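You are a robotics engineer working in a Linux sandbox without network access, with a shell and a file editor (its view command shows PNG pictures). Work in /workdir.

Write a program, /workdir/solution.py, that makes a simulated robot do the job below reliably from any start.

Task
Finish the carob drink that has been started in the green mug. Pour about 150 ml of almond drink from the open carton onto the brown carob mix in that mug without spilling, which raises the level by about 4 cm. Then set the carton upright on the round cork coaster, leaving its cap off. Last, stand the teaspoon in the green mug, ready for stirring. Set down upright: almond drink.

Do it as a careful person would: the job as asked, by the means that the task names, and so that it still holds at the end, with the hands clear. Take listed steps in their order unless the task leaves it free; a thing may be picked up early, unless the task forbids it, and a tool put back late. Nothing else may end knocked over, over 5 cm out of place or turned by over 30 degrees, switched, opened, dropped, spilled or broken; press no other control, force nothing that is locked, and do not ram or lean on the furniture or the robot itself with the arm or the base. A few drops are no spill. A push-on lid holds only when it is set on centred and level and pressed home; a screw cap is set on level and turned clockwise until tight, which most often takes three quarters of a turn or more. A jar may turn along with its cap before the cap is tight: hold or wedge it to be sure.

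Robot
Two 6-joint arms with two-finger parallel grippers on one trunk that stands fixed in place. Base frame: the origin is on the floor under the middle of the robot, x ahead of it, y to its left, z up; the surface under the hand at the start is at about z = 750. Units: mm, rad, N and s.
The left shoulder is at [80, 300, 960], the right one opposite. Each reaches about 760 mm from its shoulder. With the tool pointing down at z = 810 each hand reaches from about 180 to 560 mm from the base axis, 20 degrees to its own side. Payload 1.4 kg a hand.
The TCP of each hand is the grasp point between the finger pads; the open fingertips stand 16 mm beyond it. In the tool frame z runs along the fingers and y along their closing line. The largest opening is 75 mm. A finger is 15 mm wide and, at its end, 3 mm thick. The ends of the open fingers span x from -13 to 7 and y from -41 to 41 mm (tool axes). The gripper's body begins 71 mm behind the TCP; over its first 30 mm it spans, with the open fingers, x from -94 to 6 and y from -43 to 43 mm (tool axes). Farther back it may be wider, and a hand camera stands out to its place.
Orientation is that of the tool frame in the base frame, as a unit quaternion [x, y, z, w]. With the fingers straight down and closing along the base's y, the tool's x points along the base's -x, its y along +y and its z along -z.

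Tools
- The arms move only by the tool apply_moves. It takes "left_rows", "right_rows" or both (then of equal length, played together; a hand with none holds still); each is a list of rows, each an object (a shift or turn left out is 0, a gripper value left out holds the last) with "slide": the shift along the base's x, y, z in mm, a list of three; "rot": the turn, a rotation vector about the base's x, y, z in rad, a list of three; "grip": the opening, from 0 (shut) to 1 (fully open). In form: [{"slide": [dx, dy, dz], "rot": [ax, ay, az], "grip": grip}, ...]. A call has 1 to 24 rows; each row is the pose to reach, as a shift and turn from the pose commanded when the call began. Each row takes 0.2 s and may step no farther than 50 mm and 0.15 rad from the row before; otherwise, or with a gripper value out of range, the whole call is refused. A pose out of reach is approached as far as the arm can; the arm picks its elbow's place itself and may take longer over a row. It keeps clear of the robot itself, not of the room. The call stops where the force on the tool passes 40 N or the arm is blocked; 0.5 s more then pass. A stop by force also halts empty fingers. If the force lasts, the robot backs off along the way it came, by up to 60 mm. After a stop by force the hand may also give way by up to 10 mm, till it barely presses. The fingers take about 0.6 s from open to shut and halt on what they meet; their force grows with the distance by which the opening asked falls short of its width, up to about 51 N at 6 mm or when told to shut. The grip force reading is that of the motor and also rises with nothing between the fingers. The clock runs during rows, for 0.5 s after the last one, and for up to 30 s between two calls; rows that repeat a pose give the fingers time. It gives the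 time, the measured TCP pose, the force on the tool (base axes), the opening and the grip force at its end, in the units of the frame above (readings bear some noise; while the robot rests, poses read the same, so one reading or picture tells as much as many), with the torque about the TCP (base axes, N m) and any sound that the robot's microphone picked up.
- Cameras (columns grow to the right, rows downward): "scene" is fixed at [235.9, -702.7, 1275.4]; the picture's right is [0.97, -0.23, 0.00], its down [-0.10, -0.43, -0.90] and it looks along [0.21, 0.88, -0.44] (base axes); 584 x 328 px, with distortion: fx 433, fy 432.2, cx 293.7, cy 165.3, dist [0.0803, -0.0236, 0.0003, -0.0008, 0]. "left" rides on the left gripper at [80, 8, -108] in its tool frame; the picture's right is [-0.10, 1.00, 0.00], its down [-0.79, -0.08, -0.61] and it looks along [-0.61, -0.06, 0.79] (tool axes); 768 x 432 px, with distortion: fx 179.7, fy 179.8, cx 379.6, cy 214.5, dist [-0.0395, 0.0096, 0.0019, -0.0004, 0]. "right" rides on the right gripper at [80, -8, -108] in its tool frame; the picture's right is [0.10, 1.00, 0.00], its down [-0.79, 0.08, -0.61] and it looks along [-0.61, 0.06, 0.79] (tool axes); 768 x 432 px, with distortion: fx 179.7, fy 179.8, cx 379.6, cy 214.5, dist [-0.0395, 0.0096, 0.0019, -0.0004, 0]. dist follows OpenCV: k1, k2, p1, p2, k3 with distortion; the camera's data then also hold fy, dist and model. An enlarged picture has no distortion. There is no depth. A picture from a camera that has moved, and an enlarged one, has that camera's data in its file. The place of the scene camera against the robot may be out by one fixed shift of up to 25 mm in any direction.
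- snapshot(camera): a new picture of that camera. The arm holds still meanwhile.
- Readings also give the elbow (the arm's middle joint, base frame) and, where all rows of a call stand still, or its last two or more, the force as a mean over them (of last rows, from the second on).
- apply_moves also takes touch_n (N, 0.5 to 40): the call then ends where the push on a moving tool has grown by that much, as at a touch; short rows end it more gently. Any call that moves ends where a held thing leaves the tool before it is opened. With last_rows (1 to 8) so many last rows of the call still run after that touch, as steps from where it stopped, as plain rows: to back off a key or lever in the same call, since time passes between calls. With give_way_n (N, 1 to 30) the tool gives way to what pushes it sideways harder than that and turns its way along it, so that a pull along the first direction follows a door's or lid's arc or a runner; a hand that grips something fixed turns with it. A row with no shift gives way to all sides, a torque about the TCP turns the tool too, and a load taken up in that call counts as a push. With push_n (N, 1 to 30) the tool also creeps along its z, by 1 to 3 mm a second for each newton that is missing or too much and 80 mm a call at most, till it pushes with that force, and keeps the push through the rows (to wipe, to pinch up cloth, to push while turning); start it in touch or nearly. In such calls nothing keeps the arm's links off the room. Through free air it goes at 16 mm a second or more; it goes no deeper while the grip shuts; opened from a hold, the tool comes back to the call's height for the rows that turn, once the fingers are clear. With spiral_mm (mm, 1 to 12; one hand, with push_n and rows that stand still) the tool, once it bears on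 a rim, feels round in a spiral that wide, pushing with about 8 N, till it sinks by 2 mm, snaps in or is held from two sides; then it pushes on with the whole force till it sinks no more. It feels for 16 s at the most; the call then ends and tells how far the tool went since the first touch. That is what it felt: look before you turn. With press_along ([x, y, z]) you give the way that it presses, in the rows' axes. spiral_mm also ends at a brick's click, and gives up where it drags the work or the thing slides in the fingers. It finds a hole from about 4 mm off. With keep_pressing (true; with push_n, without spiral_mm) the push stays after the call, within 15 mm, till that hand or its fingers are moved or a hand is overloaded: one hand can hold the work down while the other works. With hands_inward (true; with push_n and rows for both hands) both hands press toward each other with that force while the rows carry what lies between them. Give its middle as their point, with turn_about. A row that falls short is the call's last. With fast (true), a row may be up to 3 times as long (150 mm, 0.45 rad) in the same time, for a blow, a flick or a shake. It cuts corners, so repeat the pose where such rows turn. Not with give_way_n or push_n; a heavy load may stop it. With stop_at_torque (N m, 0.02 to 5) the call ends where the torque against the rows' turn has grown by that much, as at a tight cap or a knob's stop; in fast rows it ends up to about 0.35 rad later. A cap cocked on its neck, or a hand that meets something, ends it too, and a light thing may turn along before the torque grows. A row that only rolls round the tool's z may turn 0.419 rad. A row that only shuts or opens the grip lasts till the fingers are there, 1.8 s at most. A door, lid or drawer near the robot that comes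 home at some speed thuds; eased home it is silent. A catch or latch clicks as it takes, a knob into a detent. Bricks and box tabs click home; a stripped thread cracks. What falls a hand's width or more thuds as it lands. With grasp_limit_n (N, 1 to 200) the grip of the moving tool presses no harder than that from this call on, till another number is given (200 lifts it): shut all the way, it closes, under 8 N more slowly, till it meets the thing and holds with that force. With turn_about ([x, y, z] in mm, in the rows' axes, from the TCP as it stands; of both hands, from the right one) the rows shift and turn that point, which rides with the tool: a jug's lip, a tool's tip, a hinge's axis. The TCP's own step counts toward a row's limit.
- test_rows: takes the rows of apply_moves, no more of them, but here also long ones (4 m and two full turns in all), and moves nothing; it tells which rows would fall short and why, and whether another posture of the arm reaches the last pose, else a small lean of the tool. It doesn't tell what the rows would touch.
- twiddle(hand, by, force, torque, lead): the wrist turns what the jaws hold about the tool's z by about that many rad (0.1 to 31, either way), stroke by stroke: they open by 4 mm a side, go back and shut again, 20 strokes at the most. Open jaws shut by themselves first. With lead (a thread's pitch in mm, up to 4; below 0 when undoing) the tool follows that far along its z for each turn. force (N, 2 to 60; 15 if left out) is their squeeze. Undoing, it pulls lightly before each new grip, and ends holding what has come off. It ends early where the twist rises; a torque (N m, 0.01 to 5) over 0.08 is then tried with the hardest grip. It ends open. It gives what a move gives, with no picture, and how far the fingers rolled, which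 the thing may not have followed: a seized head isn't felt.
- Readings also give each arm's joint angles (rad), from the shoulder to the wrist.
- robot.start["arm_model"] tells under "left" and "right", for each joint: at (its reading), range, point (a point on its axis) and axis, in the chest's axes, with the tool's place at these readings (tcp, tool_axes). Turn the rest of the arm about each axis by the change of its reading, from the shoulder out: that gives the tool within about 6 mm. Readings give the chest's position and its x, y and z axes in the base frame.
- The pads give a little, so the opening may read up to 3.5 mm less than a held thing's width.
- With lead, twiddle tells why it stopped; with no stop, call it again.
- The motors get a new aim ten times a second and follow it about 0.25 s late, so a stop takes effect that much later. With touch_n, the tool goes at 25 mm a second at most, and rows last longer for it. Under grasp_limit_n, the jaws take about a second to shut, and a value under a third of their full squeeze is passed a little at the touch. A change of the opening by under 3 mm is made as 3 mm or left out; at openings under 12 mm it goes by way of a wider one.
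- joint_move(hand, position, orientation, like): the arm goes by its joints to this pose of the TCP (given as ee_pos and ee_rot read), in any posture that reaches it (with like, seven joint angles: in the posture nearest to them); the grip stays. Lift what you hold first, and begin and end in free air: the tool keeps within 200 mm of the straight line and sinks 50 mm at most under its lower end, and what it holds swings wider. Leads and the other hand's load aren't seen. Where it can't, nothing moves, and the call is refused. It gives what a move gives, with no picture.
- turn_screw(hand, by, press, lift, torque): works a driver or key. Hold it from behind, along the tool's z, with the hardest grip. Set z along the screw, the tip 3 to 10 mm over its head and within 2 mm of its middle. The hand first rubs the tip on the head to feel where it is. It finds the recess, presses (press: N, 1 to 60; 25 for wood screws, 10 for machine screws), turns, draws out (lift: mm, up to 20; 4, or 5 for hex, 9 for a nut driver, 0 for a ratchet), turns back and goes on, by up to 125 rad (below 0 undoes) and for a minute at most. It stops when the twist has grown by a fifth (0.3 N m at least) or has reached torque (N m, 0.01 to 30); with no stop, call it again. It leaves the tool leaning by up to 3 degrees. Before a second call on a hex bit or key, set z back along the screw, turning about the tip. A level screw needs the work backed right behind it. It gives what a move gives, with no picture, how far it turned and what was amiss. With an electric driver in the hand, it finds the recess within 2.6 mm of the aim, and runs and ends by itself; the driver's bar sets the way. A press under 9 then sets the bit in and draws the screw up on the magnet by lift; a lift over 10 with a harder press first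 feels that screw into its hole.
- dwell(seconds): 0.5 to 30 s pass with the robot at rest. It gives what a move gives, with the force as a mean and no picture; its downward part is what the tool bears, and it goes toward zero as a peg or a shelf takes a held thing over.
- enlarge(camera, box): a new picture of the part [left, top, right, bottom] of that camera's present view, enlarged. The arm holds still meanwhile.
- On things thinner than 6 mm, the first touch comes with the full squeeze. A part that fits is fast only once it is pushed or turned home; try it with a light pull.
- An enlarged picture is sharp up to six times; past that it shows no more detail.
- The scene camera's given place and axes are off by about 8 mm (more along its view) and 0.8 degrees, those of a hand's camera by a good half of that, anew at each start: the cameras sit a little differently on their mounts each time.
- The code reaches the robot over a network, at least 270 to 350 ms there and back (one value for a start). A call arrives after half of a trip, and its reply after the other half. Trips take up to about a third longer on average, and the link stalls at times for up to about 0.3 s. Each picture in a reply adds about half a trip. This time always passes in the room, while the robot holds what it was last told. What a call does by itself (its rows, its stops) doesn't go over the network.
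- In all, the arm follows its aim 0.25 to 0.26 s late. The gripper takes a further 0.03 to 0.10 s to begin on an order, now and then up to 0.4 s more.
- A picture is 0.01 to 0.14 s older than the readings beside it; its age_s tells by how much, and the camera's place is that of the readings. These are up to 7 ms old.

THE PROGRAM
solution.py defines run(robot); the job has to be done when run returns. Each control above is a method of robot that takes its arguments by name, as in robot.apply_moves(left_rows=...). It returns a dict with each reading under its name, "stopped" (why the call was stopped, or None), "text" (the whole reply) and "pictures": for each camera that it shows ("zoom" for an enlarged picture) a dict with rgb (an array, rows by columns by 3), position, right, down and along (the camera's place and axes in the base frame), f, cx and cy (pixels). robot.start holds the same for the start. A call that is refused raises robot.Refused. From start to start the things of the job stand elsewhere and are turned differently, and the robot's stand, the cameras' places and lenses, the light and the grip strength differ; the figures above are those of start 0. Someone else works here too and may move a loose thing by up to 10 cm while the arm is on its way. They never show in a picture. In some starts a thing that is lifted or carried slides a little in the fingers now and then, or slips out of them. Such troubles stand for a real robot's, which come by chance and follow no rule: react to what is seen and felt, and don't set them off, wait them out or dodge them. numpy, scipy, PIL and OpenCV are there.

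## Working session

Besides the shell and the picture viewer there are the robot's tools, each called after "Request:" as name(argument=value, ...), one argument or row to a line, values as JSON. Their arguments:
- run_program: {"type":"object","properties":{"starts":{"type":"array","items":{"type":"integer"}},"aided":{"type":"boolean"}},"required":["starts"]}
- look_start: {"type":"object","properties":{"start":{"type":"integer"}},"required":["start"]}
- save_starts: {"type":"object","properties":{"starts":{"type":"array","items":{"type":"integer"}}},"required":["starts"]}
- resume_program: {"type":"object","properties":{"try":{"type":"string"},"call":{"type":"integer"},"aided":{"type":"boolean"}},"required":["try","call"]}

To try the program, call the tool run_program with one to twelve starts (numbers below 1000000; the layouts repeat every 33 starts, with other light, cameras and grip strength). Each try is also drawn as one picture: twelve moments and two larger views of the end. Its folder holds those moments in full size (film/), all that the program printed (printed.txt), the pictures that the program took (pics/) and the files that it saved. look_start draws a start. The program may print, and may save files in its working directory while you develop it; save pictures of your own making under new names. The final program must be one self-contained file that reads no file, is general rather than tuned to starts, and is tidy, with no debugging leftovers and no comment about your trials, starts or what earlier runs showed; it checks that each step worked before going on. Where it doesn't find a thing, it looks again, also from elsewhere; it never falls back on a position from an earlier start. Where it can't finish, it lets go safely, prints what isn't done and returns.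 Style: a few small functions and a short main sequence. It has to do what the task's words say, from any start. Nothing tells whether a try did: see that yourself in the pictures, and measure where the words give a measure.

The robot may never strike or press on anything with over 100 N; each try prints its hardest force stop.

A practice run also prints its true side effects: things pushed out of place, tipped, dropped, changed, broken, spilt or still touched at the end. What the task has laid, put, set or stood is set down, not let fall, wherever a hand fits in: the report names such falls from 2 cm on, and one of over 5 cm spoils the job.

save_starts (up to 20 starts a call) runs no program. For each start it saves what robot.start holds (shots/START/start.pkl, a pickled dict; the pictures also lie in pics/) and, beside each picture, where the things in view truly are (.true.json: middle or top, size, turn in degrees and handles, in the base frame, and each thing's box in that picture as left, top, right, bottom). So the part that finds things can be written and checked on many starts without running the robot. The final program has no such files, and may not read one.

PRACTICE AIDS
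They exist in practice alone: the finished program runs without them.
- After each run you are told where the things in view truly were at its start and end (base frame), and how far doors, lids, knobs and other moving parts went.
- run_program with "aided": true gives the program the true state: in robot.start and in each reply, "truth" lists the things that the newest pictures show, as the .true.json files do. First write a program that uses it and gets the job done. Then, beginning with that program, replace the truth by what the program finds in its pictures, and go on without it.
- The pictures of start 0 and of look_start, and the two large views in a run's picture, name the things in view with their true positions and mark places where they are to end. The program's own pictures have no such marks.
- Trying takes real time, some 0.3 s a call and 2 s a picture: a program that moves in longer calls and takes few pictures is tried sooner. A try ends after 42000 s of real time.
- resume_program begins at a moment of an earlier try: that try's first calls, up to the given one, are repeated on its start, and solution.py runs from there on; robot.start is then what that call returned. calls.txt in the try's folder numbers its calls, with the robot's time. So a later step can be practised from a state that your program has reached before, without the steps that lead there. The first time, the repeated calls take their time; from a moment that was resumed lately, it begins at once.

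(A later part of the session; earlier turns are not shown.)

```bash
cd /workdir; cat src/d_plan.py src/f_main.py
```

```text
# ---------------------------------------------------------------- planning

# Where to look first
WORK_AREA = np.array([(280, -160, 750), (280, -160, 850), (280, 400, 750), (280, 400, 950), (760, -100, 750),
                      (760, 320, 750), (680, 320, 950)])
USUAL_SPOTS = {"mug": (480, 0), "coaster": (560, 150), "carton": (460, 230), "spoon": (430, -170)}
SEARCH_SHIFTS = [np.zeros(3), *(160 * ring(np.array([0, 180, 240, 300, 120, 60]) * DEG))]
CARTON_POINTS = lattice(np.linspace(-45, 45, 7), [-30, 30], np.linspace(0, CARTON[2], 28))
HAND_POINTS = np.vstack([lattice(np.linspace(-94, 10, 7), [-58, 58], [-58]), lattice([-40, 7], [-45, 45], [-20]),
                         lattice(np.linspace(-94, 6, 5), [-45, 45], [-75, -100]),
                         lattice([65, 95], [-10, 25], [-122, -94])])


class Scene:
    """The arms and what is known of the things."""

    def __init__(self, robot):
        self.left, self.right = self.arms = [Arm(robot, name) for name in SIDE]
        self.spots = {}  # name: (x, y, yaw) for the things that stand free
        self.level = self.goal = None  # of the drink in the mug
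        self.first_view = self.first_hold = None  # of the carton in the fingers

    def other(self, arm):
        return self.right if arm is self.left else self.left

    def room(self, balls, ignore=()):
        """The least distance of balls (x, y, z, radius) from the table, the robot's platform and the things."""
        x, y, z, radius = balls.T
        gaps = [np.where(z < 930, np.maximum(x - 150, z - 900), np.inf)] + ([] if "table" in ignore else [z - TABLE])
        for name, reach, top in (("mug", 41, MUG_TOP), ("mug", 78, MUG_TOP - 10), ("carton", 55, TABLE + SPOUT_TOP + 6)):
            if name in self.spots and name not in ignore:
                gaps.append(np.maximum(np.hypot(x - self.spots[name][0], y - self.spots[name][1]) - reach, z - top))
        return (np.min(gaps, axis=0) - radius).min()

    def ease(self, arm, poses, load=0.0, ignore=(), fingers=True):
        """How comfortably the arm takes all these poses, as a joint margin; below zero if it cannot."""
        worst = 0.3
        for T in poses:
            worst = min(worst, arm.margin(T, load))
            if worst < 0:
                break
            balls = arm.body(arm.solve(T))
            worst = min(worst, self.room(balls if fingers else balls[:-4], ignore) / 150)
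        return worst


def best(options, what):
    """The option with the greatest merit, without that merit, which comes first in each."""
    option = max(options, key=lambda option: option[0], default=None)
    if option is None:
        raise Trouble(f"no way was found to {what}")
    return option[1:]


def viewpoint(arm, scene, target, azimuth, distance, elevations, avoid=None):
    """A tool pose from which the camera has a free view of a target, as nearly from the given place as the arm can."""
    avoid = scene.other(arm).bulk() if avoid is None else avoid
    changes = lattice(np.arange(-80, 81, 20) * DEG, (np.array(elevations) - elevations[0]) * DEG,
                      [0, -50, 60, 130, 200], [0, -0.22], [0, -0.4, 0.4, -0.75, 0.75], [0, -0.6, 0.6])
    for turned, raised, farther, nod, pan, roll in changes[np.argsort(abs(changes) @ [1.4, 3, 0.006, 1, 1.5, 0.3])]:
        heading, pitch = azimuth + turned + np.pi, elevations[0] * DEG + raised
        eye = target - (distance + farther) * pointing(heading, pitch)[:, 2]
        R = pointing(heading, pitch, roll) @ turn("x", pan) @ turn("y", 0.11 - nod)
        T = pose(eye - R @ arm.mount[:3, 3], R)
        if arm.margin(T) > 0.08:
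            balls, line = arm.body(arm.solve(T)), np.c_[np.linspace(eye, target, 16)[:-4], np.full(12, 15.0)]
            if gap(balls, avoid) > 50 and scene.room(balls) > 35 and min(gap(line, avoid), scene.room(line)) > 0:
                return T
    raise Trouble(f"the {arm.name} camera finds no place to look from")


def carton_grip(pitch, askew=0.0):
    """The TCP in the carton's frame when the fingers hold its broad faces from a narrow side, pitched down.

    Fingers that come askew reach only just past the corners.
    """
    pitches = np.array([18, 30, 45, 60, 90]) * DEG
    depth, drop = np.interp(pitch, pitches, [34, 28, 28, 33, 45]), np.interp(pitch, pitches, [72, 66, 52, 44, 40])
    if abs(askew) > 12 * DEG:
        depth = 8 - 16 * np.cos(pitch) + CARTON[1] / 2 * np.sin(abs(askew))
    face = pose([-CARTON[0] / 2, 0, CARTON[2] - drop], turn("z", askew))
    return face @ pose([depth, -np.clip(depth * np.tan(askew), -4, 4), 0], pointing(0, pitch))


def hover(T):
    """T raised until the fingertips are clear of a standing carton's top."""
    return above(T, TABLE + CARTON[2] + 32 - T[2, 3])


def grip_ease(scene, frame, grip, load=HEAVIEST):
    """How comfortably the left hand comes down over a carton that stands at frame, and bears a load."""
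    arm, T = scene.left, frame @ grip
    arm.load_point = place(np.linalg.inv(grip), CARTON_MIDDLE)
    return min(scene.ease(arm, [T, above(T, CARRY_HEIGHT)], load, ["carton"]), arm.margin(hover(T)))


def pouring_grips(scene, spot):
    """The flat grips, fit for pouring, that can be taken on a carton at spot: (merit, frame, grip)."""
    for pitch, flip in itertools.product(POUR_PITCHES, (0, np.pi)):
        frame, grip = standing(spot[0], spot[1], spot[2] + flip), carton_grip(pitch)
        comfort = grip_ease(scene, frame, grip)
        if comfort > 0.05:
            yield min(comfort, 0.15) - 0.5 * (pitch - POUR_PITCHES[0]), frame, grip


def turning_grips(scene, spot):
    """Grips with which a carton at spot can be turned towards the arm: (merit, frame, grip, turn)."""
    x, y, yaw = spot
    facing = bearing(scene.left.shoulder, spot)
    for pitch, flip, askew in lattice(np.arange(20, 91, 10), (0, 180), (0, 9, 15, 19, 23)) * DEG:
        wanted = wrap(facing - yaw - flip)
        frame, askew = standing(x, y, yaw + flip), askew * np.sign(wanted)
        comfort = grip_ease(scene, frame, carton_grip(pitch, askew), 0)
        if comfort < 0.04 or abs(wanted) > 120 * DEG:
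            continue
        further = np.clip(wanted - askew, -45 * DEG, 45 * DEG)
        grip = carton_grip(pitch, askew)
        if min(grip_ease(scene, frame @ standing(0, 0, further * part, 0), grip, 0) for part in (0.5, 1)) > 0.04:
            yield min(comfort, 0.12) - 0.5 * abs(askew) - 0.03 * abs(wanted), frame, grip, further


def pour_pose(mug, hold, heading, tilt):
    """The TCP when the carton is tilted so far: as low as may be, and from DRY_TILT on with the lip over the mug."""
    out = ring(np.array(-POUR_SIDE))
    R = turn("z", heading) @ matrix(np.cross(UP, out) * tilt)
    short = np.interp(tilt, [0, 25 * DEG, DRY_TILT], [150, 85, 10])
    lip = np.r_[mug[:2], 0] - short * turn("z", heading) @ out
    carton = pose(lip - R @ (out * SPOUT_RADIUS + SPOUT_TOP * UP), R)
    points = np.vstack([place(carton, CARTON_POINTS), place(carton @ hold, HAND_POINTS)])
    floor = np.interp(np.linalg.norm(points[:, :2] - mug[:2], axis=1), [50, 62, 88, 112],
                      [MUG_TOP + 12, MUG_TOP + 4, MUG_TOP, TABLE + CARRY_HEIGHT])
    return above(carton @ hold, (floor - points[:, 2]).max())


def pour_headings(scene):
    """Headings of the held carton with which it can be tipped over the mug: (merit, heading)."""
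    arm, mug = scene.left, scene.spots["mug"]
    for heading in np.arange(-120, 80, 5) * DEG:
        poses = (pour_pose(mug, arm.hold, heading, tilt) for tilt in np.linspace(LAST_TILT, 0, 7))
        comfort = min(arm.margin(T, arm.load) for T in poses)
        if comfort > 0:
            yield min(comfort, 0.25) - 0.02 * abs(heading - bearing(arm.shoulder, mug)), heading


def coaster_frames(scene):
    """Poses in which the held carton can be set on the coaster: (merit, frame)."""
    arm, (x, y, _) = scene.left, scene.spots["coaster"]
    for change in np.arange(-90, 91, 10) * DEG:
        frame = standing(x, y, bearing(arm.shoulder, (x, y)) + change, COASTER_TOP)
        comfort = grip_ease(scene, frame, arm.hold, arm.load)
        if comfort > 0.02:
            yield comfort - 0.05 * abs(change), frame


def spoon_grip(along, heading, pitch, sideways=0.0):
    """The TCP in the spoon's frame when the fingertips stand on the table on either side of the handle."""
    R = turn("x", sideways) @ pointing(heading, pitch)
    lowest = min(([7, 0, 16], [-8, 0, 16]), key=lambda corner: (R @ corner)[2])
    return pose([along, 0, 0] - R @ lowest, R)


def spoon_ease(scene, frame, grip):
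    poses = [above(frame @ grip, height) for height in (-8, 60, 120)]
    return scene.ease(scene.right, poses, ignore=["table"])


def standing_grips(scene, spot):
    """Grips on the handle's end with the camera on the bowl's side, fit to stand the spoon up: (merit, frame, grip)."""
    for pitch in np.array([100, 110, 120]) * DEG:
        grip = spoon_grip(-48, np.pi, pitch)
        comfort = spoon_ease(scene, standing(*spot), grip)
        if comfort > 0.05:
            yield min(comfort, 0.2) - 0.2 * abs(pitch - 110 * DEG), standing(*spot), grip


def spoon_lays(scene, spot, bare):
    """Frames on the bare table where the spoon would offer a standing grip, or lie nearer the arm: (merit, frame)."""
    shoulder = scene.right.shoulder
    for shift, way in [(0, 0), *lattice([45, 95, 150], np.arange(0, 360, 45) * DEG)]:
        middle = np.r_[spot[:2], 0] + shift * ring(np.array(way))
        nearer = apart(spot, shoulder) - apart(middle, shoulder)
        if nearer < -40 or (shift and bare(np.linspace(spot * [1, 1, 0], middle, 30)).min() < 22):
            continue
        for yaw in np.arange(0, 360, 15) * DEG:
            frame = standing(middle[0], middle[1], yaw)
            room = bare(place(frame, lattice([-60, -20, 20, 60], [0], [0]))).min()
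            if room > 25:
                offer = max((merit for merit, _, _ in standing_grips(scene, (middle[0], middle[1], yaw))), default=0)
                if offer > 0.11 or nearer > 40:
                    yield offer + min(room, 50) / 500 + (nearer - 1.2 * shift) / 4000, frame


def relaying_grips(scene, spot, bare):
    """Grips with which the spoon can be laid better: (merit, frame, grip, new frame)."""
    lays = sorted(spoon_lays(scene, spot, bare), key=lambda lay: -lay[0])
    for heading, pitch, sideways in lattice([0, 180], [60, 75, 90, 105, 120], [0, -12, 12, -22, 22]) * DEG:
        grip = spoon_grip(-20, heading, pitch, sideways)
        comfort = min(spoon_ease(scene, standing(*spot), grip), 0.15)
        for merit, lay in lays if comfort > 0.05 else ():
            if spoon_ease(scene, lay, grip) > 0.08:
                yield merit + comfort - 0.3 * abs(sideways) - 0.05 * abs(pitch - np.pi / 2), standing(*spot), grip, lay
                break


def spoon_in_mug(mug, heading):
    """The spoon's frame when it stands on the bottom of the mug, leaning a little along a heading."""
    R = turn("z", heading) @ turn("y", 10 * DEG) @ turn("z", np.pi) @ turn("y", np.pi / 2)
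    return pose(np.r_[mug[:2], TABLE + 9] - 9 * ring(np.array(heading)) - R @ SPOON_TIP, R)


def backed_off(T):
    """T drawn back along the fingers and up, clear of the mug and the spoon in it."""
    return above(T @ pose([0, 0, -60]), 30)


def spoon_headings(scene):
    """Headings with which the held spoon can be lowered into the mug: (merit, heading)."""
    arm, mug = scene.right, scene.spots["mug"]
    for change in np.arange(-90, 91, 10) * DEG:
        heading = bearing(arm.shoulder, mug) + change
        T = spoon_in_mug(mug, heading) @ arm.hold
        comfort = scene.ease(arm, [T, above(T, 115), backed_off(T)], fingers=False)
        if comfort > 0.03:
            yield comfort - 0.03 * abs(change), heading


# ---------------------------------------------------------------- the job

def put_carton_back(scene):
    """Sets the held carton down where it is, or where it was taken if it hangs over the coaster."""
    arm = scene.left
    T = arm.held_pose()
    frame = standing(*spot_of(T))
    if T[2, 3] > TABLE + 12 and apart(T[:2, 3], scene.spots.get("coaster", (0, 0))) < 105:
        frame = arm.taken_at
        carry(scene, above(frame, CARRY_HEIGHT))
    set_down(scene, frame)


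def let_go(scene):
    """Puts down what the hands hold, opens them and takes them out of the way."""
    left, right = scene.arms
    if left.hold is not None:
        put_carton_back(scene)
    scene.spots.setdefault("carton", np.r_[left.pose()[:2, 3], 0])
    if left.pose()[2, 3] < TABLE + CARTON[2] + 25:
        leave_carton(scene)
    park(left, scene)
    if right.hold is None:
        right.open(40)
    right.move(above(right.pose(), max(TABLE + (120 if right.hold is None else 240) - right.pose()[2, 3], 0)), step=25)
    if right.hold is not None:
        travel(right, scene, right.solve(above(right.taken_at @ right.hold, 120)))
        lay_spoon(scene, right.taken_at)
    park(right, scene)


def attempt(robot, scene, step, tries=5):
    """Does a step, starting it afresh with empty hands after a trouble; tells whether it got done."""
    for _ in range(tries):
        for action in (step, let_go):
            try:
                action(scene)
                if action is step:
                    return True
            except (Trouble, robot.Refused) as trouble:
                print(f"{action.__name__}: {trouble}")
    return False


STEPS = {"finding the things": survey, "pouring the almond drink": pour_drink,
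         "setting the carton on the coaster": set_carton_on_coaster, "standing the spoon in the mug": stand_spoon}


def run(robot):
    scene = Scene(robot)
    for done, step in enumerate(STEPS.values()):
        if not attempt(robot, scene, step):
            print("Not done:", ", ".join(list(STEPS)[done:]))
            return
    print("Done: the drink is poured, the carton is on the coaster and the spoon stands in the mug.")
```

```bash
cd /workdir; cat src/e_steps.py
```

```text
# ---------------------------------------------------------------- moving about and looking

def travel(arm, scene, q):
    """Swings an arm to a posture, lifting it over the things where they are in the way."""
    start, lift, other = arm.joints(), np.array([0, -0.35, 0, 0, 0, 0]), scene.other(arm).bulk()

    def clearance(postures):
        return min(min(scene.room(balls), gap(balls, other)) for balls in map(arm.body, postures))

    needed = min(clearance([start, q]) - 8, 40)
    for route in ([q], [q + lift, q], [start + lift, q + lift, q], [start + lift, PARKED[arm.name], q + lift, q]):
        if clearance(np.vstack([np.linspace(A, B, 12) for A, B in zip([start] + route, route)])) > needed:
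            return arm.swing(*route)
    raise Trouble(f"the {arm.name} arm finds no free way")


def park(arm, scene):
    travel(arm, scene, np.array(PARKED[arm.name]))


def survey(scene):
    """Looks at the table with both hands from several postures, to find the things and the arms' own errors."""
    views = []
    for arm in scene.arms:
        T = arm.pose()
        if T[2, 3] < 940:
            raised = pose([T[0, 3] - 10, T[1, 3], 1070], pointing(bearing(arm.shoulder, T[:2, 3]), 1.0))
            arm.move(above(T, 940 - T[2, 3]), raised)
    scene.left.swing(PARKED["left"])
    for arm in (scene.right, scene.left):
        fingers = []
        for q in LOOKOUTS[arm.name]:
            arm.swing(q)
            views.append(arm.look(WORK_AREA))
            if q in LOOKOUTS[arm.name][::3]:
                fingers.append(arm.look(box=[290, 160, 470, 260]))
        arm.tips = find_fingertips(fingers)
        arm.swing(PARKED[arm.name])
    scene.spots = calibrate(scene.arms, views)


def sight(arm, scene, name, centre, reach=110):
    """Looks for a thing round a centre from where the arm is, and notes its spot; gives the view, or None."""
    if name == "spoon":
        view = arm.look(around(centre, reach + 60))
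        spot = spot_spoon(view, centre, reach)
    else:
        view = arm.look(around(centre, reach + 30, THINGS[name][1]))
        spot, _ = spot_thing(view, name, centre, reach + 70) or (None, None)
    if spot is None:
        return None
    scene.spots[name] = spot
    return view


def look_from(arm, scene, *where):
    travel(arm, scene, arm.solve(viewpoint(arm, scene, *where)))


def find(arm, scene, name):
    """Looks for a thing where it was last, then all round and from other sides; gives its spot and the view."""
    last = np.r_[scene.spots.get(name, USUAL_SPOTS[name])[:2], THINGS[name][1] if name in THINGS else TABLE]
    for aside, shift in itertools.product((0, 0.8, -0.8), SEARCH_SHIFTS):
        target = last + shift
        try:
            T = viewpoint(arm, scene, target, bearing(target, arm.shoulder) + aside, 270, (55, 48, 62, 40, 33))
        except Trouble:
            continue
        travel(arm, scene, arm.solve(T))
        view = sight(arm, scene, name, target)
        if view:
            return scene.spots[name], view
    raise Trouble(f"the {name} was not found")


# ---------------------------------------------------------------- the carton

def look_at_print(arm):
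    """A picture of the held carton's near face, up to the fingers."""
    return arm.look(place(arm.pose(), [[0, -60, 0], [0, 60, 0], [120, -40, -30], [120, 45, -30]]))


def check_carton(scene):
    """Looks how the carton sits in the fingers and corrects the hold; a long slide is a trouble."""
    arm, first = scene.left, scene.first_hold
    hold = slid_hold(scene.first_view, look_at_print(arm), first)
    arm.hold = above(arm.hold, arm.held_pose()[2, 3] - TABLE) if hold is None else hold
    if hold is None or np.linalg.norm((hold - first)[:3, 3]) > 15 or hold[:3, 2] @ first[:3, 2] < np.cos(12 * DEG):
        raise Trouble("the carton has slid in the fingers")


def grasp_carton(scene, frame, grip):
    """Comes down over the carton that was seen at frame and grips it; False if it turns out not to be there."""
    arm = scene.left
    travel(arm, scene, arm.solve(above(hover(frame @ grip), 25)))
    arm.move(hover(frame @ grip))
    seen = refine(arm.look(place(frame, lattice([-60, 45], [-50, 50], [150, 205]))), "carton", np.zeros(3),
                  lambda *shift: frame @ pose(shift), hold=[0.2, 0.1, 0.2], reach=16)
    if seen is None or np.linalg.norm(seen[0]) > 18:
        return False
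    frame = frame @ pose(seen[0])
    T = frame @ grip
    arm.move(above(hover(T), -10))
    arm.move(above(T, 10), step=20)
    if np.linalg.norm(arm.pose()[:3, 3] - above(T, 10)[:3, 3]) < 15:
        arm.move(T)
        if arm.shut(frame, CARTON[1] - 7, CARTON[1] + 4, CARTON_SQUEEZE):
            arm.load_point = place(np.linalg.inv(arm.hold), CARTON_MIDDLE)
            scene.first_view, scene.first_hold = look_at_print(arm), arm.hold
            del scene.spots["carton"]
            return True
    leave_carton(scene)
    return False


def leave_carton(scene):
    """Opens the left hand and draws it up and away from the standing carton."""
    arm = scene.left
    if arm.hold is not None:
        scene.spots["carton"] = spot_of(arm.held_pose())
    arm.open()
    arm.move(above(hover(arm.pose()), 20), step=25)


def take_carton(scene):
    """Lifts the carton in a grip fit for pouring; where it offers none, it is first turned where it stands."""
    arm = scene.left
    park(scene.right, scene)
    for _ in range(8):
        spot, _ = find(arm, scene, "carton")
        options = list(pouring_grips(scene, spot))
        if not options:
            frame, grip, further = best(turning_grips(scene, spot), "grip the carton")
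            if grasp_carton(scene, frame, grip):
                arm.move(arm.held_pose() @ standing(0, 0, further, 0) @ arm.hold, step=10, angle=0.06)
                leave_carton(scene)
        elif grasp_carton(scene, *best(options, "grip the carton")):
            T = arm.pose()
            arm.play([arm.joints()] * 3 + [arm.solve(above(T, height)) for height in (8, 20)], load=0.8 * HEAVIEST)
            return arm.move(above(T, CARRY_HEIGHT), step=15)
    raise Trouble("the carton could not be gripped")


def carry(scene, frame):
    """Carries the carton upright and low over the table to a frame, round the mug where that is in the way."""
    arm, start, mug = scene.left, scene.left.held_pose(), scene.spots["mug"]
    halfway = between(start, frame, 1)
    halfway = halfway[len(halfway) // 2]
    away = ring(bearing(mug, halfway[:2, 3]))
    for route in (*([pose(detour * away) @ halfway] for detour in (0, 30, 60, 100)), [above(start, 100), above(frame, 100)]):
        frames = [F for A, B in zip([start] + route, route + [frame]) for F in between(A, B, 20)]
        cartons = np.vstack([place(F, CARTON_POINTS) for F in frames])
        clear = len(route) > 1 or scene.room(np.c_[cartons, np.zeros(len(cartons))], ["table"]) > 8
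        if clear and scene.ease(arm, [F @ arm.hold for F in frames], arm.load) > 0.02:
            return arm.move(*(F @ arm.hold for F in route + [frame]), step=20, angle=0.08)
    raise Trouble("the carton finds no free way")


def set_down(scene, frame):
    """Lowers the carton to a frame, lets the surface take its weight and lets go."""
    arm = scene.left
    T = frame @ arm.hold
    if arm.pose()[2, 3] > T[2, 3] + 12:
        arm.move(above(T, 10), step=10)
    arm.play([arm.solve(above(T, 3))] + [arm.solve(T)] * 6, load=0)
    leave_carton(scene)


def watch_mug(arm, scene):
    """A view of the mug and the room over it, by which its spot is corrected; None if the mug is no longer there."""
    mug = scene.spots["mug"]
    view = arm.look(np.vstack([around(mug, 52, MUG_TOP), np.r_[mug[:2], MUG_TOP + 90]]))
    seen = refine(view, "mug", mug)
    if seen is None:
        return None
    scene.spots["mug"] = seen[0]
    return view


def tip(scene, heading, start, end, pace):
    """Changes the carton's tilt, by about pace in each row."""
    tilts = np.linspace(start, end, int(abs(end - start) / pace + 0.99) + 1)[1:]
    scene.left.move(*[pour_pose(scene.spots["mug"], scene.left.hold, heading, tilt) for tilt in tilts], angle=0.125)


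def run_stream(scene, heading):
    """Tips the carton on until a full stream runs, and keeps that up until the level is about to reach its goal.

    A thin stream breaks up into stray drops, so the steps are brisk until the stream shows, and never go back.
    While splashes hide the level it is taken to go on rising, for a few seconds.
    """
    arm, tilt, rate = scene.left, DRY_TILT, 0.0
    clock = read_at = arm.readings["clock"]
    try:
        check_carton(scene)
        view = dry = watch_mug(scene.right, scene)
        while view and tilt < LAST_TILT and clock < read_at + 4:
            tilt += (np.clip(3.8 - 0.5 * rate, 0.3, 2.8) if rate else 4.5) * DEG
            arm.move(pour_pose(scene.spots["mug"], arm.hold, heading, tilt))
            view, clock, mug = watch_mug(scene.right, scene), arm.readings["clock"], scene.spots["mug"]
            level = view and drink_level(view, mug, scene.level - 5, scene.level + 10 + 6 * (clock - read_at))
            risen = level - scene.level if level else 0.0
            if not rate and risen < 5 and not (view and stream_shows(dry, view, mug)):
                read_at = clock
                continue
            if risen > 0.5:
                rate, scene.level, read_at = max(risen / (clock - read_at), 2.0), level, clock
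            else:
                rate = max(rate, 3.0)
            time_left = (scene.goal - scene.level) / max(rate, 3.5) - (clock - read_at) - AFTERFLOW
            if time_left < 2:
                return time.sleep(max(time_left, 0))
    finally:
        if arm.hold is not None:
            tip(scene, heading, tilt, DRY_TILT, 6.5 * DEG)
            tip(scene, heading, DRY_TILT, 0, 4 * DEG)


def get_ready_to_pour(scene):
    """Chooses the way to tip the carton and puts the right camera where it looks into the mug; gives the heading."""
    left, mug = scene.left, scene.spots["mug"]
    heading, = best(pour_headings(scene), "tip the carton over the mug")
    poses = [pour_pose(mug, left.hold, heading, tilt) for tilt in np.linspace(0, LAST_TILT, 6)]
    postures = [left.solve(T) for T in between(left.pose(), poses[0], 80, 0.4) + poses]
    swept = np.vstack([left.bulk(left.aim(q, load)) for q in postures if q is not None for load in (0, left.load)])
    look_from(scene.right, scene, np.r_[mug[:2], MUG_TOP - 20], heading - POUR_SIDE, 370, (55, 53, 57), swept)
    return heading


def read_level(scene):
    """Reads the resting level in the mug, and at the first time sets its goal; False if it is not seen."""
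    view = watch_mug(scene.right, scene)
    level = view and drink_level(view, scene.spots["mug"], *((scene.level - 8, 80) if scene.goal else (10, 48)))
    if level:
        scene.level, scene.goal = level, scene.goal or level + RISE
    return bool(level)


def pour_drink(scene):
    """Pours until the level in the mug has risen by RISE."""
    take_carton(scene)
    for _ in range(6):
        heading = get_ready_to_pour(scene)
        check_carton(scene)
        if read_level(scene) and scene.level < scene.goal - SHORTFALL:
            carry(scene, pour_pose(scene.spots["mug"], scene.left.hold, heading, 0) @ np.linalg.inv(scene.left.hold))
            check_carton(scene)
            if watch_mug(scene.right, scene):
                tip(scene, heading, 0, DRY_TILT, 3 * DEG)
                run_stream(scene, heading)
        if not read_level(scene):
            find(scene.right, scene, "mug")
        elif scene.level >= scene.goal - SHORTFALL:
            return
    raise Trouble("the level in the mug did not come right")


def coaster_shows(view, spot):
    """Whether enough of the coaster's rim shows round a spot, with the carton over it."""
    return refine(view, "coaster", spot * [1, 1, 0], share=0.14) is not None


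def set_carton_on_coaster(scene):
    """Sets the carton on the coaster and looks that it stands there."""
    left, right = scene.arms
    if left.hold is None:
        take_carton(scene)
    for aside in (0, 0.7, -0.7, 0):
        coaster, _ = find(right, scene, "coaster")
        frame, = best(coaster_frames(scene), "reach the coaster")
        postures = np.linspace(left.joints(), left.solve(above(frame @ left.hold, CARRY_HEIGHT)), 5)
        look_from(right, scene, np.r_[coaster[:2], TABLE], bearing(coaster, right.shoulder) + aside, 380, (48, 42, 54),
                  np.vstack([left.bulk(left.aim(q, left.load)) for q in postures]))
        check_carton(scene)
        waiting = left.held_pose()
        carry(scene, above(frame, CARRY_HEIGHT))
        check_carton(scene)
        if coaster_shows(right.look(around(coaster, 80)), coaster):
            break
        carry(scene, waiting)
    else:
        raise Trouble("the coaster was not seen under the carton")
    set_down(scene, frame)
    views = [right.look(around(coaster, 80))]
    park(right, scene)
    carton, view = find(left, scene, "carton")
    if apart(carton, coaster) > 22 or not any(coaster_shows(v, coaster) for v in views + [view]):
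        raise Trouble("the carton did not come to stand on the coaster")


# ---------------------------------------------------------------- the spoon

def touch_down(arm, T):
    """Lowers the fingertips to T and on in small steps, until the table stops them."""
    arm.move(above(T, 14), step=20)
    for _ in range(8):
        before = arm.pose()[2, 3]
        arm.move(above(T, before - T[2, 3] - 5))
        if before - arm.pose()[2, 3] < 2 and before < T[2, 3] + 9:
            return
    raise Trouble("the fingertips did not meet the table")


def grasp_spoon(scene, frame, grip):
    """Picks up the spoon that was seen at frame; False if it turns out not to be there."""
    arm = scene.right
    arm.open(40)
    travel(arm, scene, arm.solve(above(frame @ grip, 120)))
    expected = scene.spots["spoon"]
    if not sight(arm, scene, "spoon", expected, 30) or apart(scene.spots["spoon"], expected) > 20 or abs(
            wrap(scene.spots["spoon"][2] - expected[2])) > 0.15:
        return False
    frame = standing(*scene.spots["spoon"])
    touch_down(arm, frame @ grip)
    frame = above(frame, (arm.pose() - frame @ grip)[2, 3])
    gripped = arm.shut(frame, 0.8, 13)
    if not gripped:
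        arm.open(40)
    arm.move(above(arm.pose(), 35), step=15)
    return gripped


def lay_spoon(scene, frame):
    """Lays the spoon on the table at frame and draws the hand up."""
    arm = scene.right
    T = frame @ arm.hold
    arm.swing(arm.solve(above(T, 35)))
    touch_down(arm, T)
    arm.open(40)
    arm.move(above(T, 120), step=25)
    scene.spots["spoon"] = spot_of(frame)


def take_spoon(scene):
    """Lifts the spoon in a grip fit to stand it up; where it offers none, it is first laid another way round."""
    arm = scene.right
    for _ in range(8):
        spot, view = find(arm, scene, "spoon")
        options = list(standing_grips(scene, spot))
        if not options:
            frame, grip, lay = best(relaying_grips(scene, spot, bare_table(view, spot)), "grip the spoon")
            if grasp_spoon(scene, frame, grip):
                lay_spoon(scene, lay)
            else:
                arm.move(above(frame @ grip, 120))
        else:
            frame, grip = best(options, "grip the spoon")
            gripped = grasp_spoon(scene, frame, grip)
            arm.move(above(frame @ grip, 120))
            if gripped:
                return
    raise Trouble("the spoon could not be gripped")


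def aim_spoon(scene, aside):
    """Brings the spoon's tip over the mug, watched by the left camera.

    Gives the TCP's pose with the spoon standing, and a view of the mug still empty; None if the mug has moved.
    """
    left, right = scene.arms
    mug, _ = find(left, scene, "mug")
    heading, = best(spoon_headings(scene), "bring the spoon over the mug")
    T = spoon_in_mug(mug, heading) @ right.hold
    swept = np.vstack([right.body(q) for q in np.linspace(right.joints(), right.solve(above(T, 115)), 5)])
    look_from(left, scene, np.r_[mug[:2], MUG_TOP + 20], heading + np.pi / 2 + aside, 330, (30, 38, 46), swept)
    travel(right, scene, right.solve(above(T, 165)))
    empty = left.look(around(mug, 80, MUG_TOP + 100))
    right.move(above(T, 115))
    view = left.look(around(mug, 80, MUG_TOP + 100))
    if refine(view, "mug", mug) is None:
        right.move(above(T, 165))
        return None
    bowl = newcomer(empty, view, mug)
    if len(bowl) < 40:
        raise Trouble("the spoon is not seen over the mug")
    miss = bowl[np.argsort(bowl[:, 2])[:15]].mean(0) - place(right.held_pose(), SPOON_TIP)
    if np.linalg.norm(miss) > 28:
        raise Trouble("the spoon has slid in the fingers")
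    return pose(-miss * [1, 1, 0.5]) @ T, empty


def stand_spoon(scene):
    """Stands the spoon in the mug, bowl down, and looks that it is there."""
    left, right = scene.arms
    park(left, scene)
    take_spoon(scene)
    aimed = aim_spoon(scene, 0) or aim_spoon(scene, -0.4) or aim_spoon(scene, 0.4)
    if aimed is None:
        raise Trouble("the mug was not seen under the spoon")
    T, empty = aimed
    right.move(above(T, 100), above(T, 15), step=15)
    right.move(T)
    right.open(35)
    right.move(backed_off(T), above(backed_off(T), 80), step=20)
    park(right, scene)
    if len(newcomer(empty, left.look(box=empty.box), scene.spots["mug"])) < 40:
        raise Trouble("the spoon is not seen in the mug")
    park(left, scene)
```

```bash
cd /workdir; ls runs dev; cat dev/harness.py dev/traces.py dev/load.py dev/calls.py dev/pics.py dev/mk.sh dev/ed.py; cat dev/t.py
```

```text
dev:
D.pkl
SP.pkl
calls.py
clear.py
e1.py
e2.py
e3.py
ed.py
errfit.py
feas.py
harness.py
kin.py
lay.py
load.py
m.png
m0.png
m1.png
m2.png
mk.sh
mont.py
ov.py
pics.py
replay.py
resume.txt
rp.py
show.py
src_v1
stiff.py
stiff2.py
summ.py
survey.py
t.py
t2.py
t3.py
traces.py
truecam.py
x1.py
x2.py
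x3.py
x4.py
xlib.py

runs:
010_start27
011_start27
012_start27
013_start27
013_start4
014_start0
014_start11
014_start3
014_start4
015_start11
016_start11
016_start46
016_start50
016_start53
016_start57
016_start59
016_start62
016_start67

import pickle, os, traceback
np.set_printoptions(precision=0, suppress=True, linewidth=200)
NAMES = {'carton': 'almond drink carton', 'mug': 'mug', 'coaster': 'coaster', 'spoon': 'teaspoon'}
REC = None
def say(*a, key=False):
    line = ' '.join([f'[{REC.n()}]'] + [str(x) for x in a]); REC.lines.append(line)
    if key: print(line[:260])
class Rec:
    def __init__(s, robot, base=0):
        s._r = robot; s.start = robot.start; s.Refused = robot.Refused; s.log = [('start', {}, robot.start)]; s.truth = {}; s._t(robot.start); s.base = base; s.lines = []; s.states = {}; s.scene = None; s.marks = {}
    def n(s): return s.base + len(s.log) - 1
    def _t(s, r):
        for t in r.get('truth') or []: s.truth[t['name']] = t
    def __getattr__(s, n):
        def f(**kw):
            if s.scene: s.marks[s.n() + 1] = snapshot_state(s.scene)
            r = getattr(s._r, n)(**kw); s.log.append((n, kw, r)); s._t(r)
            if r.get('stopped'): say('!! stopped', r['stopped'], key=True)
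            for k in r:
                if 'reach' in k or 'short' in k or 'sound' in k or 'hear' in k: say('!!', k, r[k], key=True)
            return r
        return f
    def save(s):
        open('trace.txt', 'w').write('\n'.join(s.lines) + '\n'); pickle.dump((s.states, s.marks, s.base), open('states.pkl', 'wb'))
        if type(s._r).__name__ != 'Replay': pickle.dump(s.log, open('log.pkl', 'wb'))
def true_spot(name):
    t = REC.truth.get(NAMES[name])
    if t is None: return None
    a = np.radians(t['yaw']); c = np.array(t['centre'][:2])
    return np.r_[c - (18.5 * np.array([np.cos(a), np.sin(a)]) if name == 'mug' else 0), a]
def versus(name, spot):
    t = true_spot(name)
    if t is None or spot is None: return ''
    return f'err {(spot - t)[:2]}' + (f' {np.degrees(wrap(spot[2] - t[2], np.pi if name == "carton" else 2 * np.pi)):.0f}deg' if name in ('carton', 'spoon') else '')
def held(arm, name):
    t = REC.truth.get(NAMES[name])
    if arm.hold is None: return ''
    E = arm.held_pose(); o = f'tilt {np.degrees(np.arccos(E[2, 2])):.1f} load {arm.load:.1f} w {arm.read("grip_width"):.1f}'
    if t is None: return o
    d = t['centre'] - place(E, [0, 0, 101.5 if name == 'carton' else 7])
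    return o + f' | true-est own {d @ E[:3, :3]} tilt {t["tilt"]}'
def snapshot_state(scene):
    return dict(spots=dict(scene.spots), rest={k: v for k, v in scene.__dict__.items() if k not in ('left', 'right', 'arms', 'spots', 'first_view')}, arms={a.name: {k: v for k, v in a.__dict__.items() if k not in ('robot', 'readings') and not isinstance(v, View)} for a in scene.arms})
def traced(name, after=None, key=False, state=False):
    f = globals()[name]
    def g(*a, **k):
        if state: say('>', name, f't={REC.log[-1][2].get("clock", "")}')
        try: r = f(*a, **k)
        except Trouble as e: say(name, 'raised', e); raise
        if after: say(name, after(r, *a, **k), key=key)
        return r
    g.__name__ = name; globals()[name] = g
    for k, v in STEPS.items():
        if v is f: STEPS[k] = g
exec(open('/workdir/dev/traces.py').read())
_Scene = Scene
class Scene(_Scene):
    def __init__(s, robot):
        _Scene.__init__(s, robot); REC.scene = s
_run = run
def run(robot):
    global REC
    REC = Rec(robot)
    try:
        if robot.start['clock'] > 1:
            name, call, *code = open('/workdir/dev/resume.txt').read().split(None, 2); REC.base = int(call)
            states, marks, _ = pickle.load(open(f'/workdir/runs/{name}/states.pkl', 'rb')); st = marks[int(call) + 1]
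            if states:
                old = pickle.loads(states[max(k for k in states if k <= int(call))]); old['spots'] = st['spots']
                for n in SIDE: old['arms'][n].update(st['arms'][n])
                st = old
            scene = _Scene.__new__(Scene); scene.__dict__.update(st['rest']); scene.spots = st['spots']; scene.arms = []
            for n in SIDE:
                a = Arm.__new__(Arm); a.__dict__.update(st['arms'][n]); a.robot, a.readings = REC, dict(robot.start); scene.arms.append(a)
            scene.left, scene.right = scene.arms; REC.scene = scene
            exec(code[0], globals(), dict(scene=scene, robot=REC))
        else: _run(REC)
    except Exception: print(traceback.format_exc()[-400:])
    finally: REC.save()
for n in ('pour_drink', 'set_carton_on_coaster', 'stand_spoon', 'take_carton', 'take_spoon', 'let_go'): traced(n, state=True)
traced('survey', lambda r, sc: [(n, versus(n, s)) for n, s in sc.spots.items()] + [a.tips is not None for a in sc.arms], state=True)
traced('sight', lambda r, arm, sc, name, *a: f'{arm.name} {name} ' + (f'{sc.spots[name][:2]} {versus(name, sc.spots[name])}' if r else 'NONE'))
traced('grasp_carton', lambda r, sc, f, g: f'{r} pitch {np.degrees(np.arcsin(-g[2, 2])):.0f} ' + (f'hold-grip {(sc.left.hold - g)[:3, 3]} w {sc.left.held_width}' if r else ''))
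traced('drink_level', lambda r, v, mug, *a: f'{r and round(r, 1)} t={REC.scene.left.readings["clock"]} {versus("mug", mug)} {held(REC.scene.left, "carton")}')
traced('stream_shows', lambda r, *a: r)
traced('slid_hold', lambda r, f, v, h: r is not None and f'{(r - h)[:3, 3]} {np.degrees(rotvec(h[:3, :3].T @ r[:3, :3]))[1]:.1f}deg')
traced('matching_pixels', lambda r, *a: len(r))
traced('check_carton', lambda r, sc: held(sc.left, 'carton'))
traced('coaster_shows', lambda r, v, s: f'{r} {trace(v, "coaster", standing(*s), 8)[1]:.2f}')
traced('newcomer', lambda r, e, v, mug: f'{len(r)} ' + (f'{r[r[:, 2].argmin()] - np.r_[mug[:2], MUG_TOP]}' if len(r) else '') + (f' expect {place(REC.scene.right.held_pose(), SPOON_TIP) - np.r_[mug[:2], MUG_TOP]} {held(REC.scene.right, "spoon")}' if REC.scene.right.hold is not None else ''))
traced('carry', lambda r, sc, g: f'off {(sc.left.held_pose() - g)[:3, 3]} {held(sc.left, "carton")}')
traced('set_down', lambda r, sc, f: f'{sc.spots["carton"][:2]} aim {f[:2, 3]}')
traced('touch_down', lambda r, arm, T: f'off {(arm.pose() - T)[:3, 3]}')
traced('grasp_spoon', lambda r, sc, f, g: f'{r} z {g[:3, 2] * 100} w {sc.right.held_width}')
traced('lay_spoon', lambda r, sc, f: f'{sc.spots["spoon"][:2]}')
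_match = match
def match(layout, steps, shape, *a, **k):
    r = _match(layout, steps, shape, *a, **k)
    if shape is spoon_shape and steps[1] - steps[0] == 1: say(f'spoon score {r[0]:.2f}')
    return r
if os.path.exists('/workdir/dev/only.txt'):
    for k in list(STEPS):
        if STEPS[k].__name__ not in open('/workdir/dev/only.txt').read().split(): del STEPS[k]
import glob,pickle,sys,types,numpy as np
sys.path.insert(0,'/workdir/dev')
def source(extra=''): return ''.join(open(f).read() for f in sorted(glob.glob('/workdir/src/[a-y]_*.py')))+extra
S=types.ModuleType('S'); exec(compile(source(),'solution','exec'),S.__dict__)
from lay import layout
def truth_spots(truth):
    d={t['name']:t for t in truth}; o={}
    if 'mug' in d:
        t=d['mug']; a=np.radians(t['yaw']); o['mug']=np.array([t['centre'][0]-18.5*np.cos(a),t['centre'][1]-18.5*np.sin(a),0])
    if 'coaster' in d: o['coaster']=np.array(d['coaster']['centre'][:2]+[0.])
    if 'almond drink carton' in d: t=d['almond drink carton']; o['carton']=np.array(t['centre'][:2]+[np.radians(t['yaw'])])
    if 'teaspoon' in d: t=d['teaspoon']; o['spoon']=np.array(t['centre'][:2]+[np.radians(t['yaw'])])
    return o
def old_views(run):
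    s=int(run.split('start')[1]); log=pickle.load(open(run+'/log.pkl','rb'))
    st=pickle.load(open(f'/workdir/shots/{s%33}/start.pkl','rb')); rb=types.SimpleNamespace(start=st)
    arms={h:S.Arm(rb,h) for h in S.SIDE}; V=[]; tr={}
    for e in log:
        a=arms[e['cam']]; a.readings.update(e['r']); v=S.View(a,e['pic']); v.tag=e['tag']; V.append(v)
        for t in e['truth'] or []: tr[t['name']]=t
    return arms,V,truth_spots(tr.values())
def arms_from(state,start):
    st=pickle.load(open(state,'rb')); arms={}
    for n in S.SIDE:
        a=S.Arm.__new__(S.Arm); a.name,a.side,a.readings,a.tips,a.load,a.load_point=n,S.SIDE[n],dict(start),None,0,np.zeros(3); a.__dict__.update(st['arms'][n]); arms[n]=a
    return arms,st['stands']
def replay(run,state):
    log=pickle.load(open(run+'/log.pkl','rb')); arms,stands=arms_from(state,log[0][2]); V={}; clock=0
    for i,(n,kw,r) in enumerate(log):
        clock=r.get('clock',clock)
        for a in arms.values(): a.readings.update({k:v for k,v in r.items() if k!='pictures'})
        if n=='enlarge' and kw['camera'] in arms:
            v=V[i]=S.View(arms[kw['camera']],r['pictures']['zoom']); v.clock=clock; v.truth=r.get('truth'); v.joints={h:a.joints() for h,a in arms.items()}
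    return arms,stands,V
def plot(series,path='/workdir/dev/m.png',size=(500,1200)):
    import cv2
    im=np.full(size+(3,),255,np.uint8); X=np.concatenate([s[0] for s in series]); Y=np.concatenate([s[1] for s in series]); x0,x1,y0,y1=X.min(),X.max(),np.nanmin(Y),np.nanmax(Y)
    f=lambda x,y:np.c_[40+(x-x0)/(x1-x0)*(size[1]-60),size[0]-25-(y-y0)/(y1-y0)*(size[0]-40)].astype(np.int32)
    for x in np.linspace(x0,x1,11): p=f(np.array([x]),np.array([y0]))[0]; cv2.line(im,(p[0],0),tuple(p),(220,220,220)); cv2.putText(im,f'{x:.3g}',(p[0]-10,size[0]-8),0,0.4,(0,0,0))
    for y in np.linspace(y0,y1,6): p=f(np.array([x0]),np.array([y]))[0]; cv2.line(im,(size[1],p[1]),tuple(p),(220,220,220)); cv2.putText(im,f'{y:.3g}',(0,p[1]),0,0.4,(0,0,0))
    for k,(x,y) in enumerate(series):
        c=cv2.applyColorMap(np.uint8([[255*k/max(len(series)-1,1)]]),cv2.COLORMAP_JET)[0,0]*0.8; ok=~np.isnan(y); cv2.polylines(im,[f(x[ok],y[ok])],False,c.tolist(),1,cv2.LINE_AA)
    if path: cv2.imwrite(path,im)
    return im
def world(s):
    st=pickle.load(open(f'/workdir/shots/{s%33}/start.pkl','rb')); rb=types.SimpleNamespace(start=st,Refused=Exception)
    sc=S.Scene(rb); sc.spots=truth_spots(layout(s))
    return sc
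def views(run,lo=0,hi=10**9):
    import glob
    run=glob.glob(f'/workdir/runs/{run}*')[0]; log=pickle.load(open(run+'/log.pkl','rb')); states,marks,base=pickle.load(open(run+'/states.pkl','rb'))
    st=pickle.loads(states[max(states)]) if states else marks[max(marks)]; read=dict(log[0][2]); V={}; P={}; truth={}
    for i,(n,kw,r) in enumerate(log,base):
        read.update({k:v for k,v in r.items() if k!='pictures'})
        for t in r.get('truth') or []: truth[t['name']]=t
        if not lo<=i<=hi or i not in marks: continue
        arms={}
        for h in S.SIDE:
            a=S.Arm.__new__(S.Arm); a.__dict__.update(st['arms'][h]); a.readings=dict(read); a.__dict__.update({k:v for k,v in marks[i]['arms'][h].items() if v is not None or k!='white'}); arms[h]=a
        P[i]=types.SimpleNamespace(name=n,kw=kw,r=r,arms=arms,spots=marks[i]['spots'],truth=dict(truth),true=truth_spots(truth.values()))
        if n=='enlarge' and kw['camera'] in arms: V[i]=S.View(arms[kw['camera']],r['pictures']['zoom']); V[i].p=P[i]
    return V,P
import sys,glob,pickle,numpy as np
np.set_printoptions(precision=1,suppress=True)
run=glob.glob(f'/workdir/runs/{sys.argv[1]}*')[0]; log=pickle.load(open(run+'/log.pkl','rb')); base=pickle.load(open(run+'/states.pkl','rb'))[2]
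lo,hi=map(int,sys.argv[2].split('-')); h=sys.argv[3] if len(sys.argv)>3 else 'left'; thing=sys.argv[4] if len(sys.argv)>4 else 'almond drink carton'
for i,(n,kw,r) in enumerate(log,base):
    if lo<=i<=hi:
        t=[t for t in r.get('truth') or [] if t['name']==thing]
        tt=f"true {t[0]['centre']} yaw {t[0]['yaw']} tilt {t[0].get('tilt')}" if t else ''
        if n=='apply_moves': print(i,[f'{k}:{len(v) if isinstance(v,list) else v}' for k,v in kw.items()],'t',r['clock'],r[h+'_ee_pos'],'F',r[h+'_force'],'w',r[h+'_grip_width'],'gf',r[h+'_gripper_force'],r['stopped'] or '',tt)
        else: print(i,n,kw.get('camera'),tt)
import sys,glob,pickle; sys.path.insert(0,'/workdir/dev')
from mont import mont
run=glob.glob(f'/workdir/runs/{sys.argv[1]}*')[0]; log=pickle.load(open(run+'/log.pkl','rb')); base=pickle.load(open(run+'/states.pkl','rb'))[2]
F={i:r['pictures']['zoom']['rgb'][...,::-1] for i,(n,kw,r) in enumerate(log,base) if n=='enlarge'}
sel=[]
for part in sys.argv[2].split(','):
    a,*b=part.split('-'); sel+=[i for i in F if int(a)<=i<=int(b[0] if b else a)]
crop=eval(sys.argv[5]) if len(sys.argv)>5 else (0,0,768,435)
mont([F[i][crop[1]:crop[3],crop[0]:crop[2]].copy() for i in sel],'/workdir/dev/m.png',int(sys.argv[3]) if len(sys.argv)>3 else 3,sel,float(sys.argv[4]) if len(sys.argv)>4 else 0.6)
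#!/bin/bash
cd /workdir; cat src/[a-y]_*.py dev/harness.py > solution.py; python3 -m py_compile solution.py && echo built
def edit(p,*pairs):
    p='/workdir/'+p; s=open(p).read()
    for a,b in zip(pairs[::2],pairs[1::2]):
        if isinstance(a,tuple):
            i=s.index(a[0]); j=s.index(a[1],i+1) if a[1] else len(s); s=s[:i]+b+s[j:]
        else:
            assert a in s,a; s=s.replace(a,b)
    open(p,'w').write(s)
import sys,time,cv2; sys.path.insert(0,'/workdir/dev')
from load import *
np.set_printoptions(precision=2,suppress=True,linewidth=200)
def show(run,calls):
    V,P=views(run,min(calls)-3,max(calls))
    for c in calls:
        p=P[c]; a=p.arms['left']; prev=P[c-1].arms['left']; r=p.kw['left_rows']
        t=p.truth['almond drink carton']
        print(run,c,'n',len(r),'from',prev.read('ee_pos'),'load',round(prev.load,1),'->',round(a.load,1),'last slide',np.array(r[-1]['slide']),'got',a.read('ee_pos')-prev.read('ee_pos'),'rot asked',np.array(r[-1]['rot']),'got',S.rotvec(a.read_pose()[:3,:3]@prev.read_pose()[:3,:3].T),'q',a.joints(),'F',a.read('force'),'true',t['centre'],t['tilt'],p.r['stopped'])
show('016_start57',[55,58,111]); show('016_start67',[43,65,66]); show('016_start50',[38,42,43,69,72])
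```

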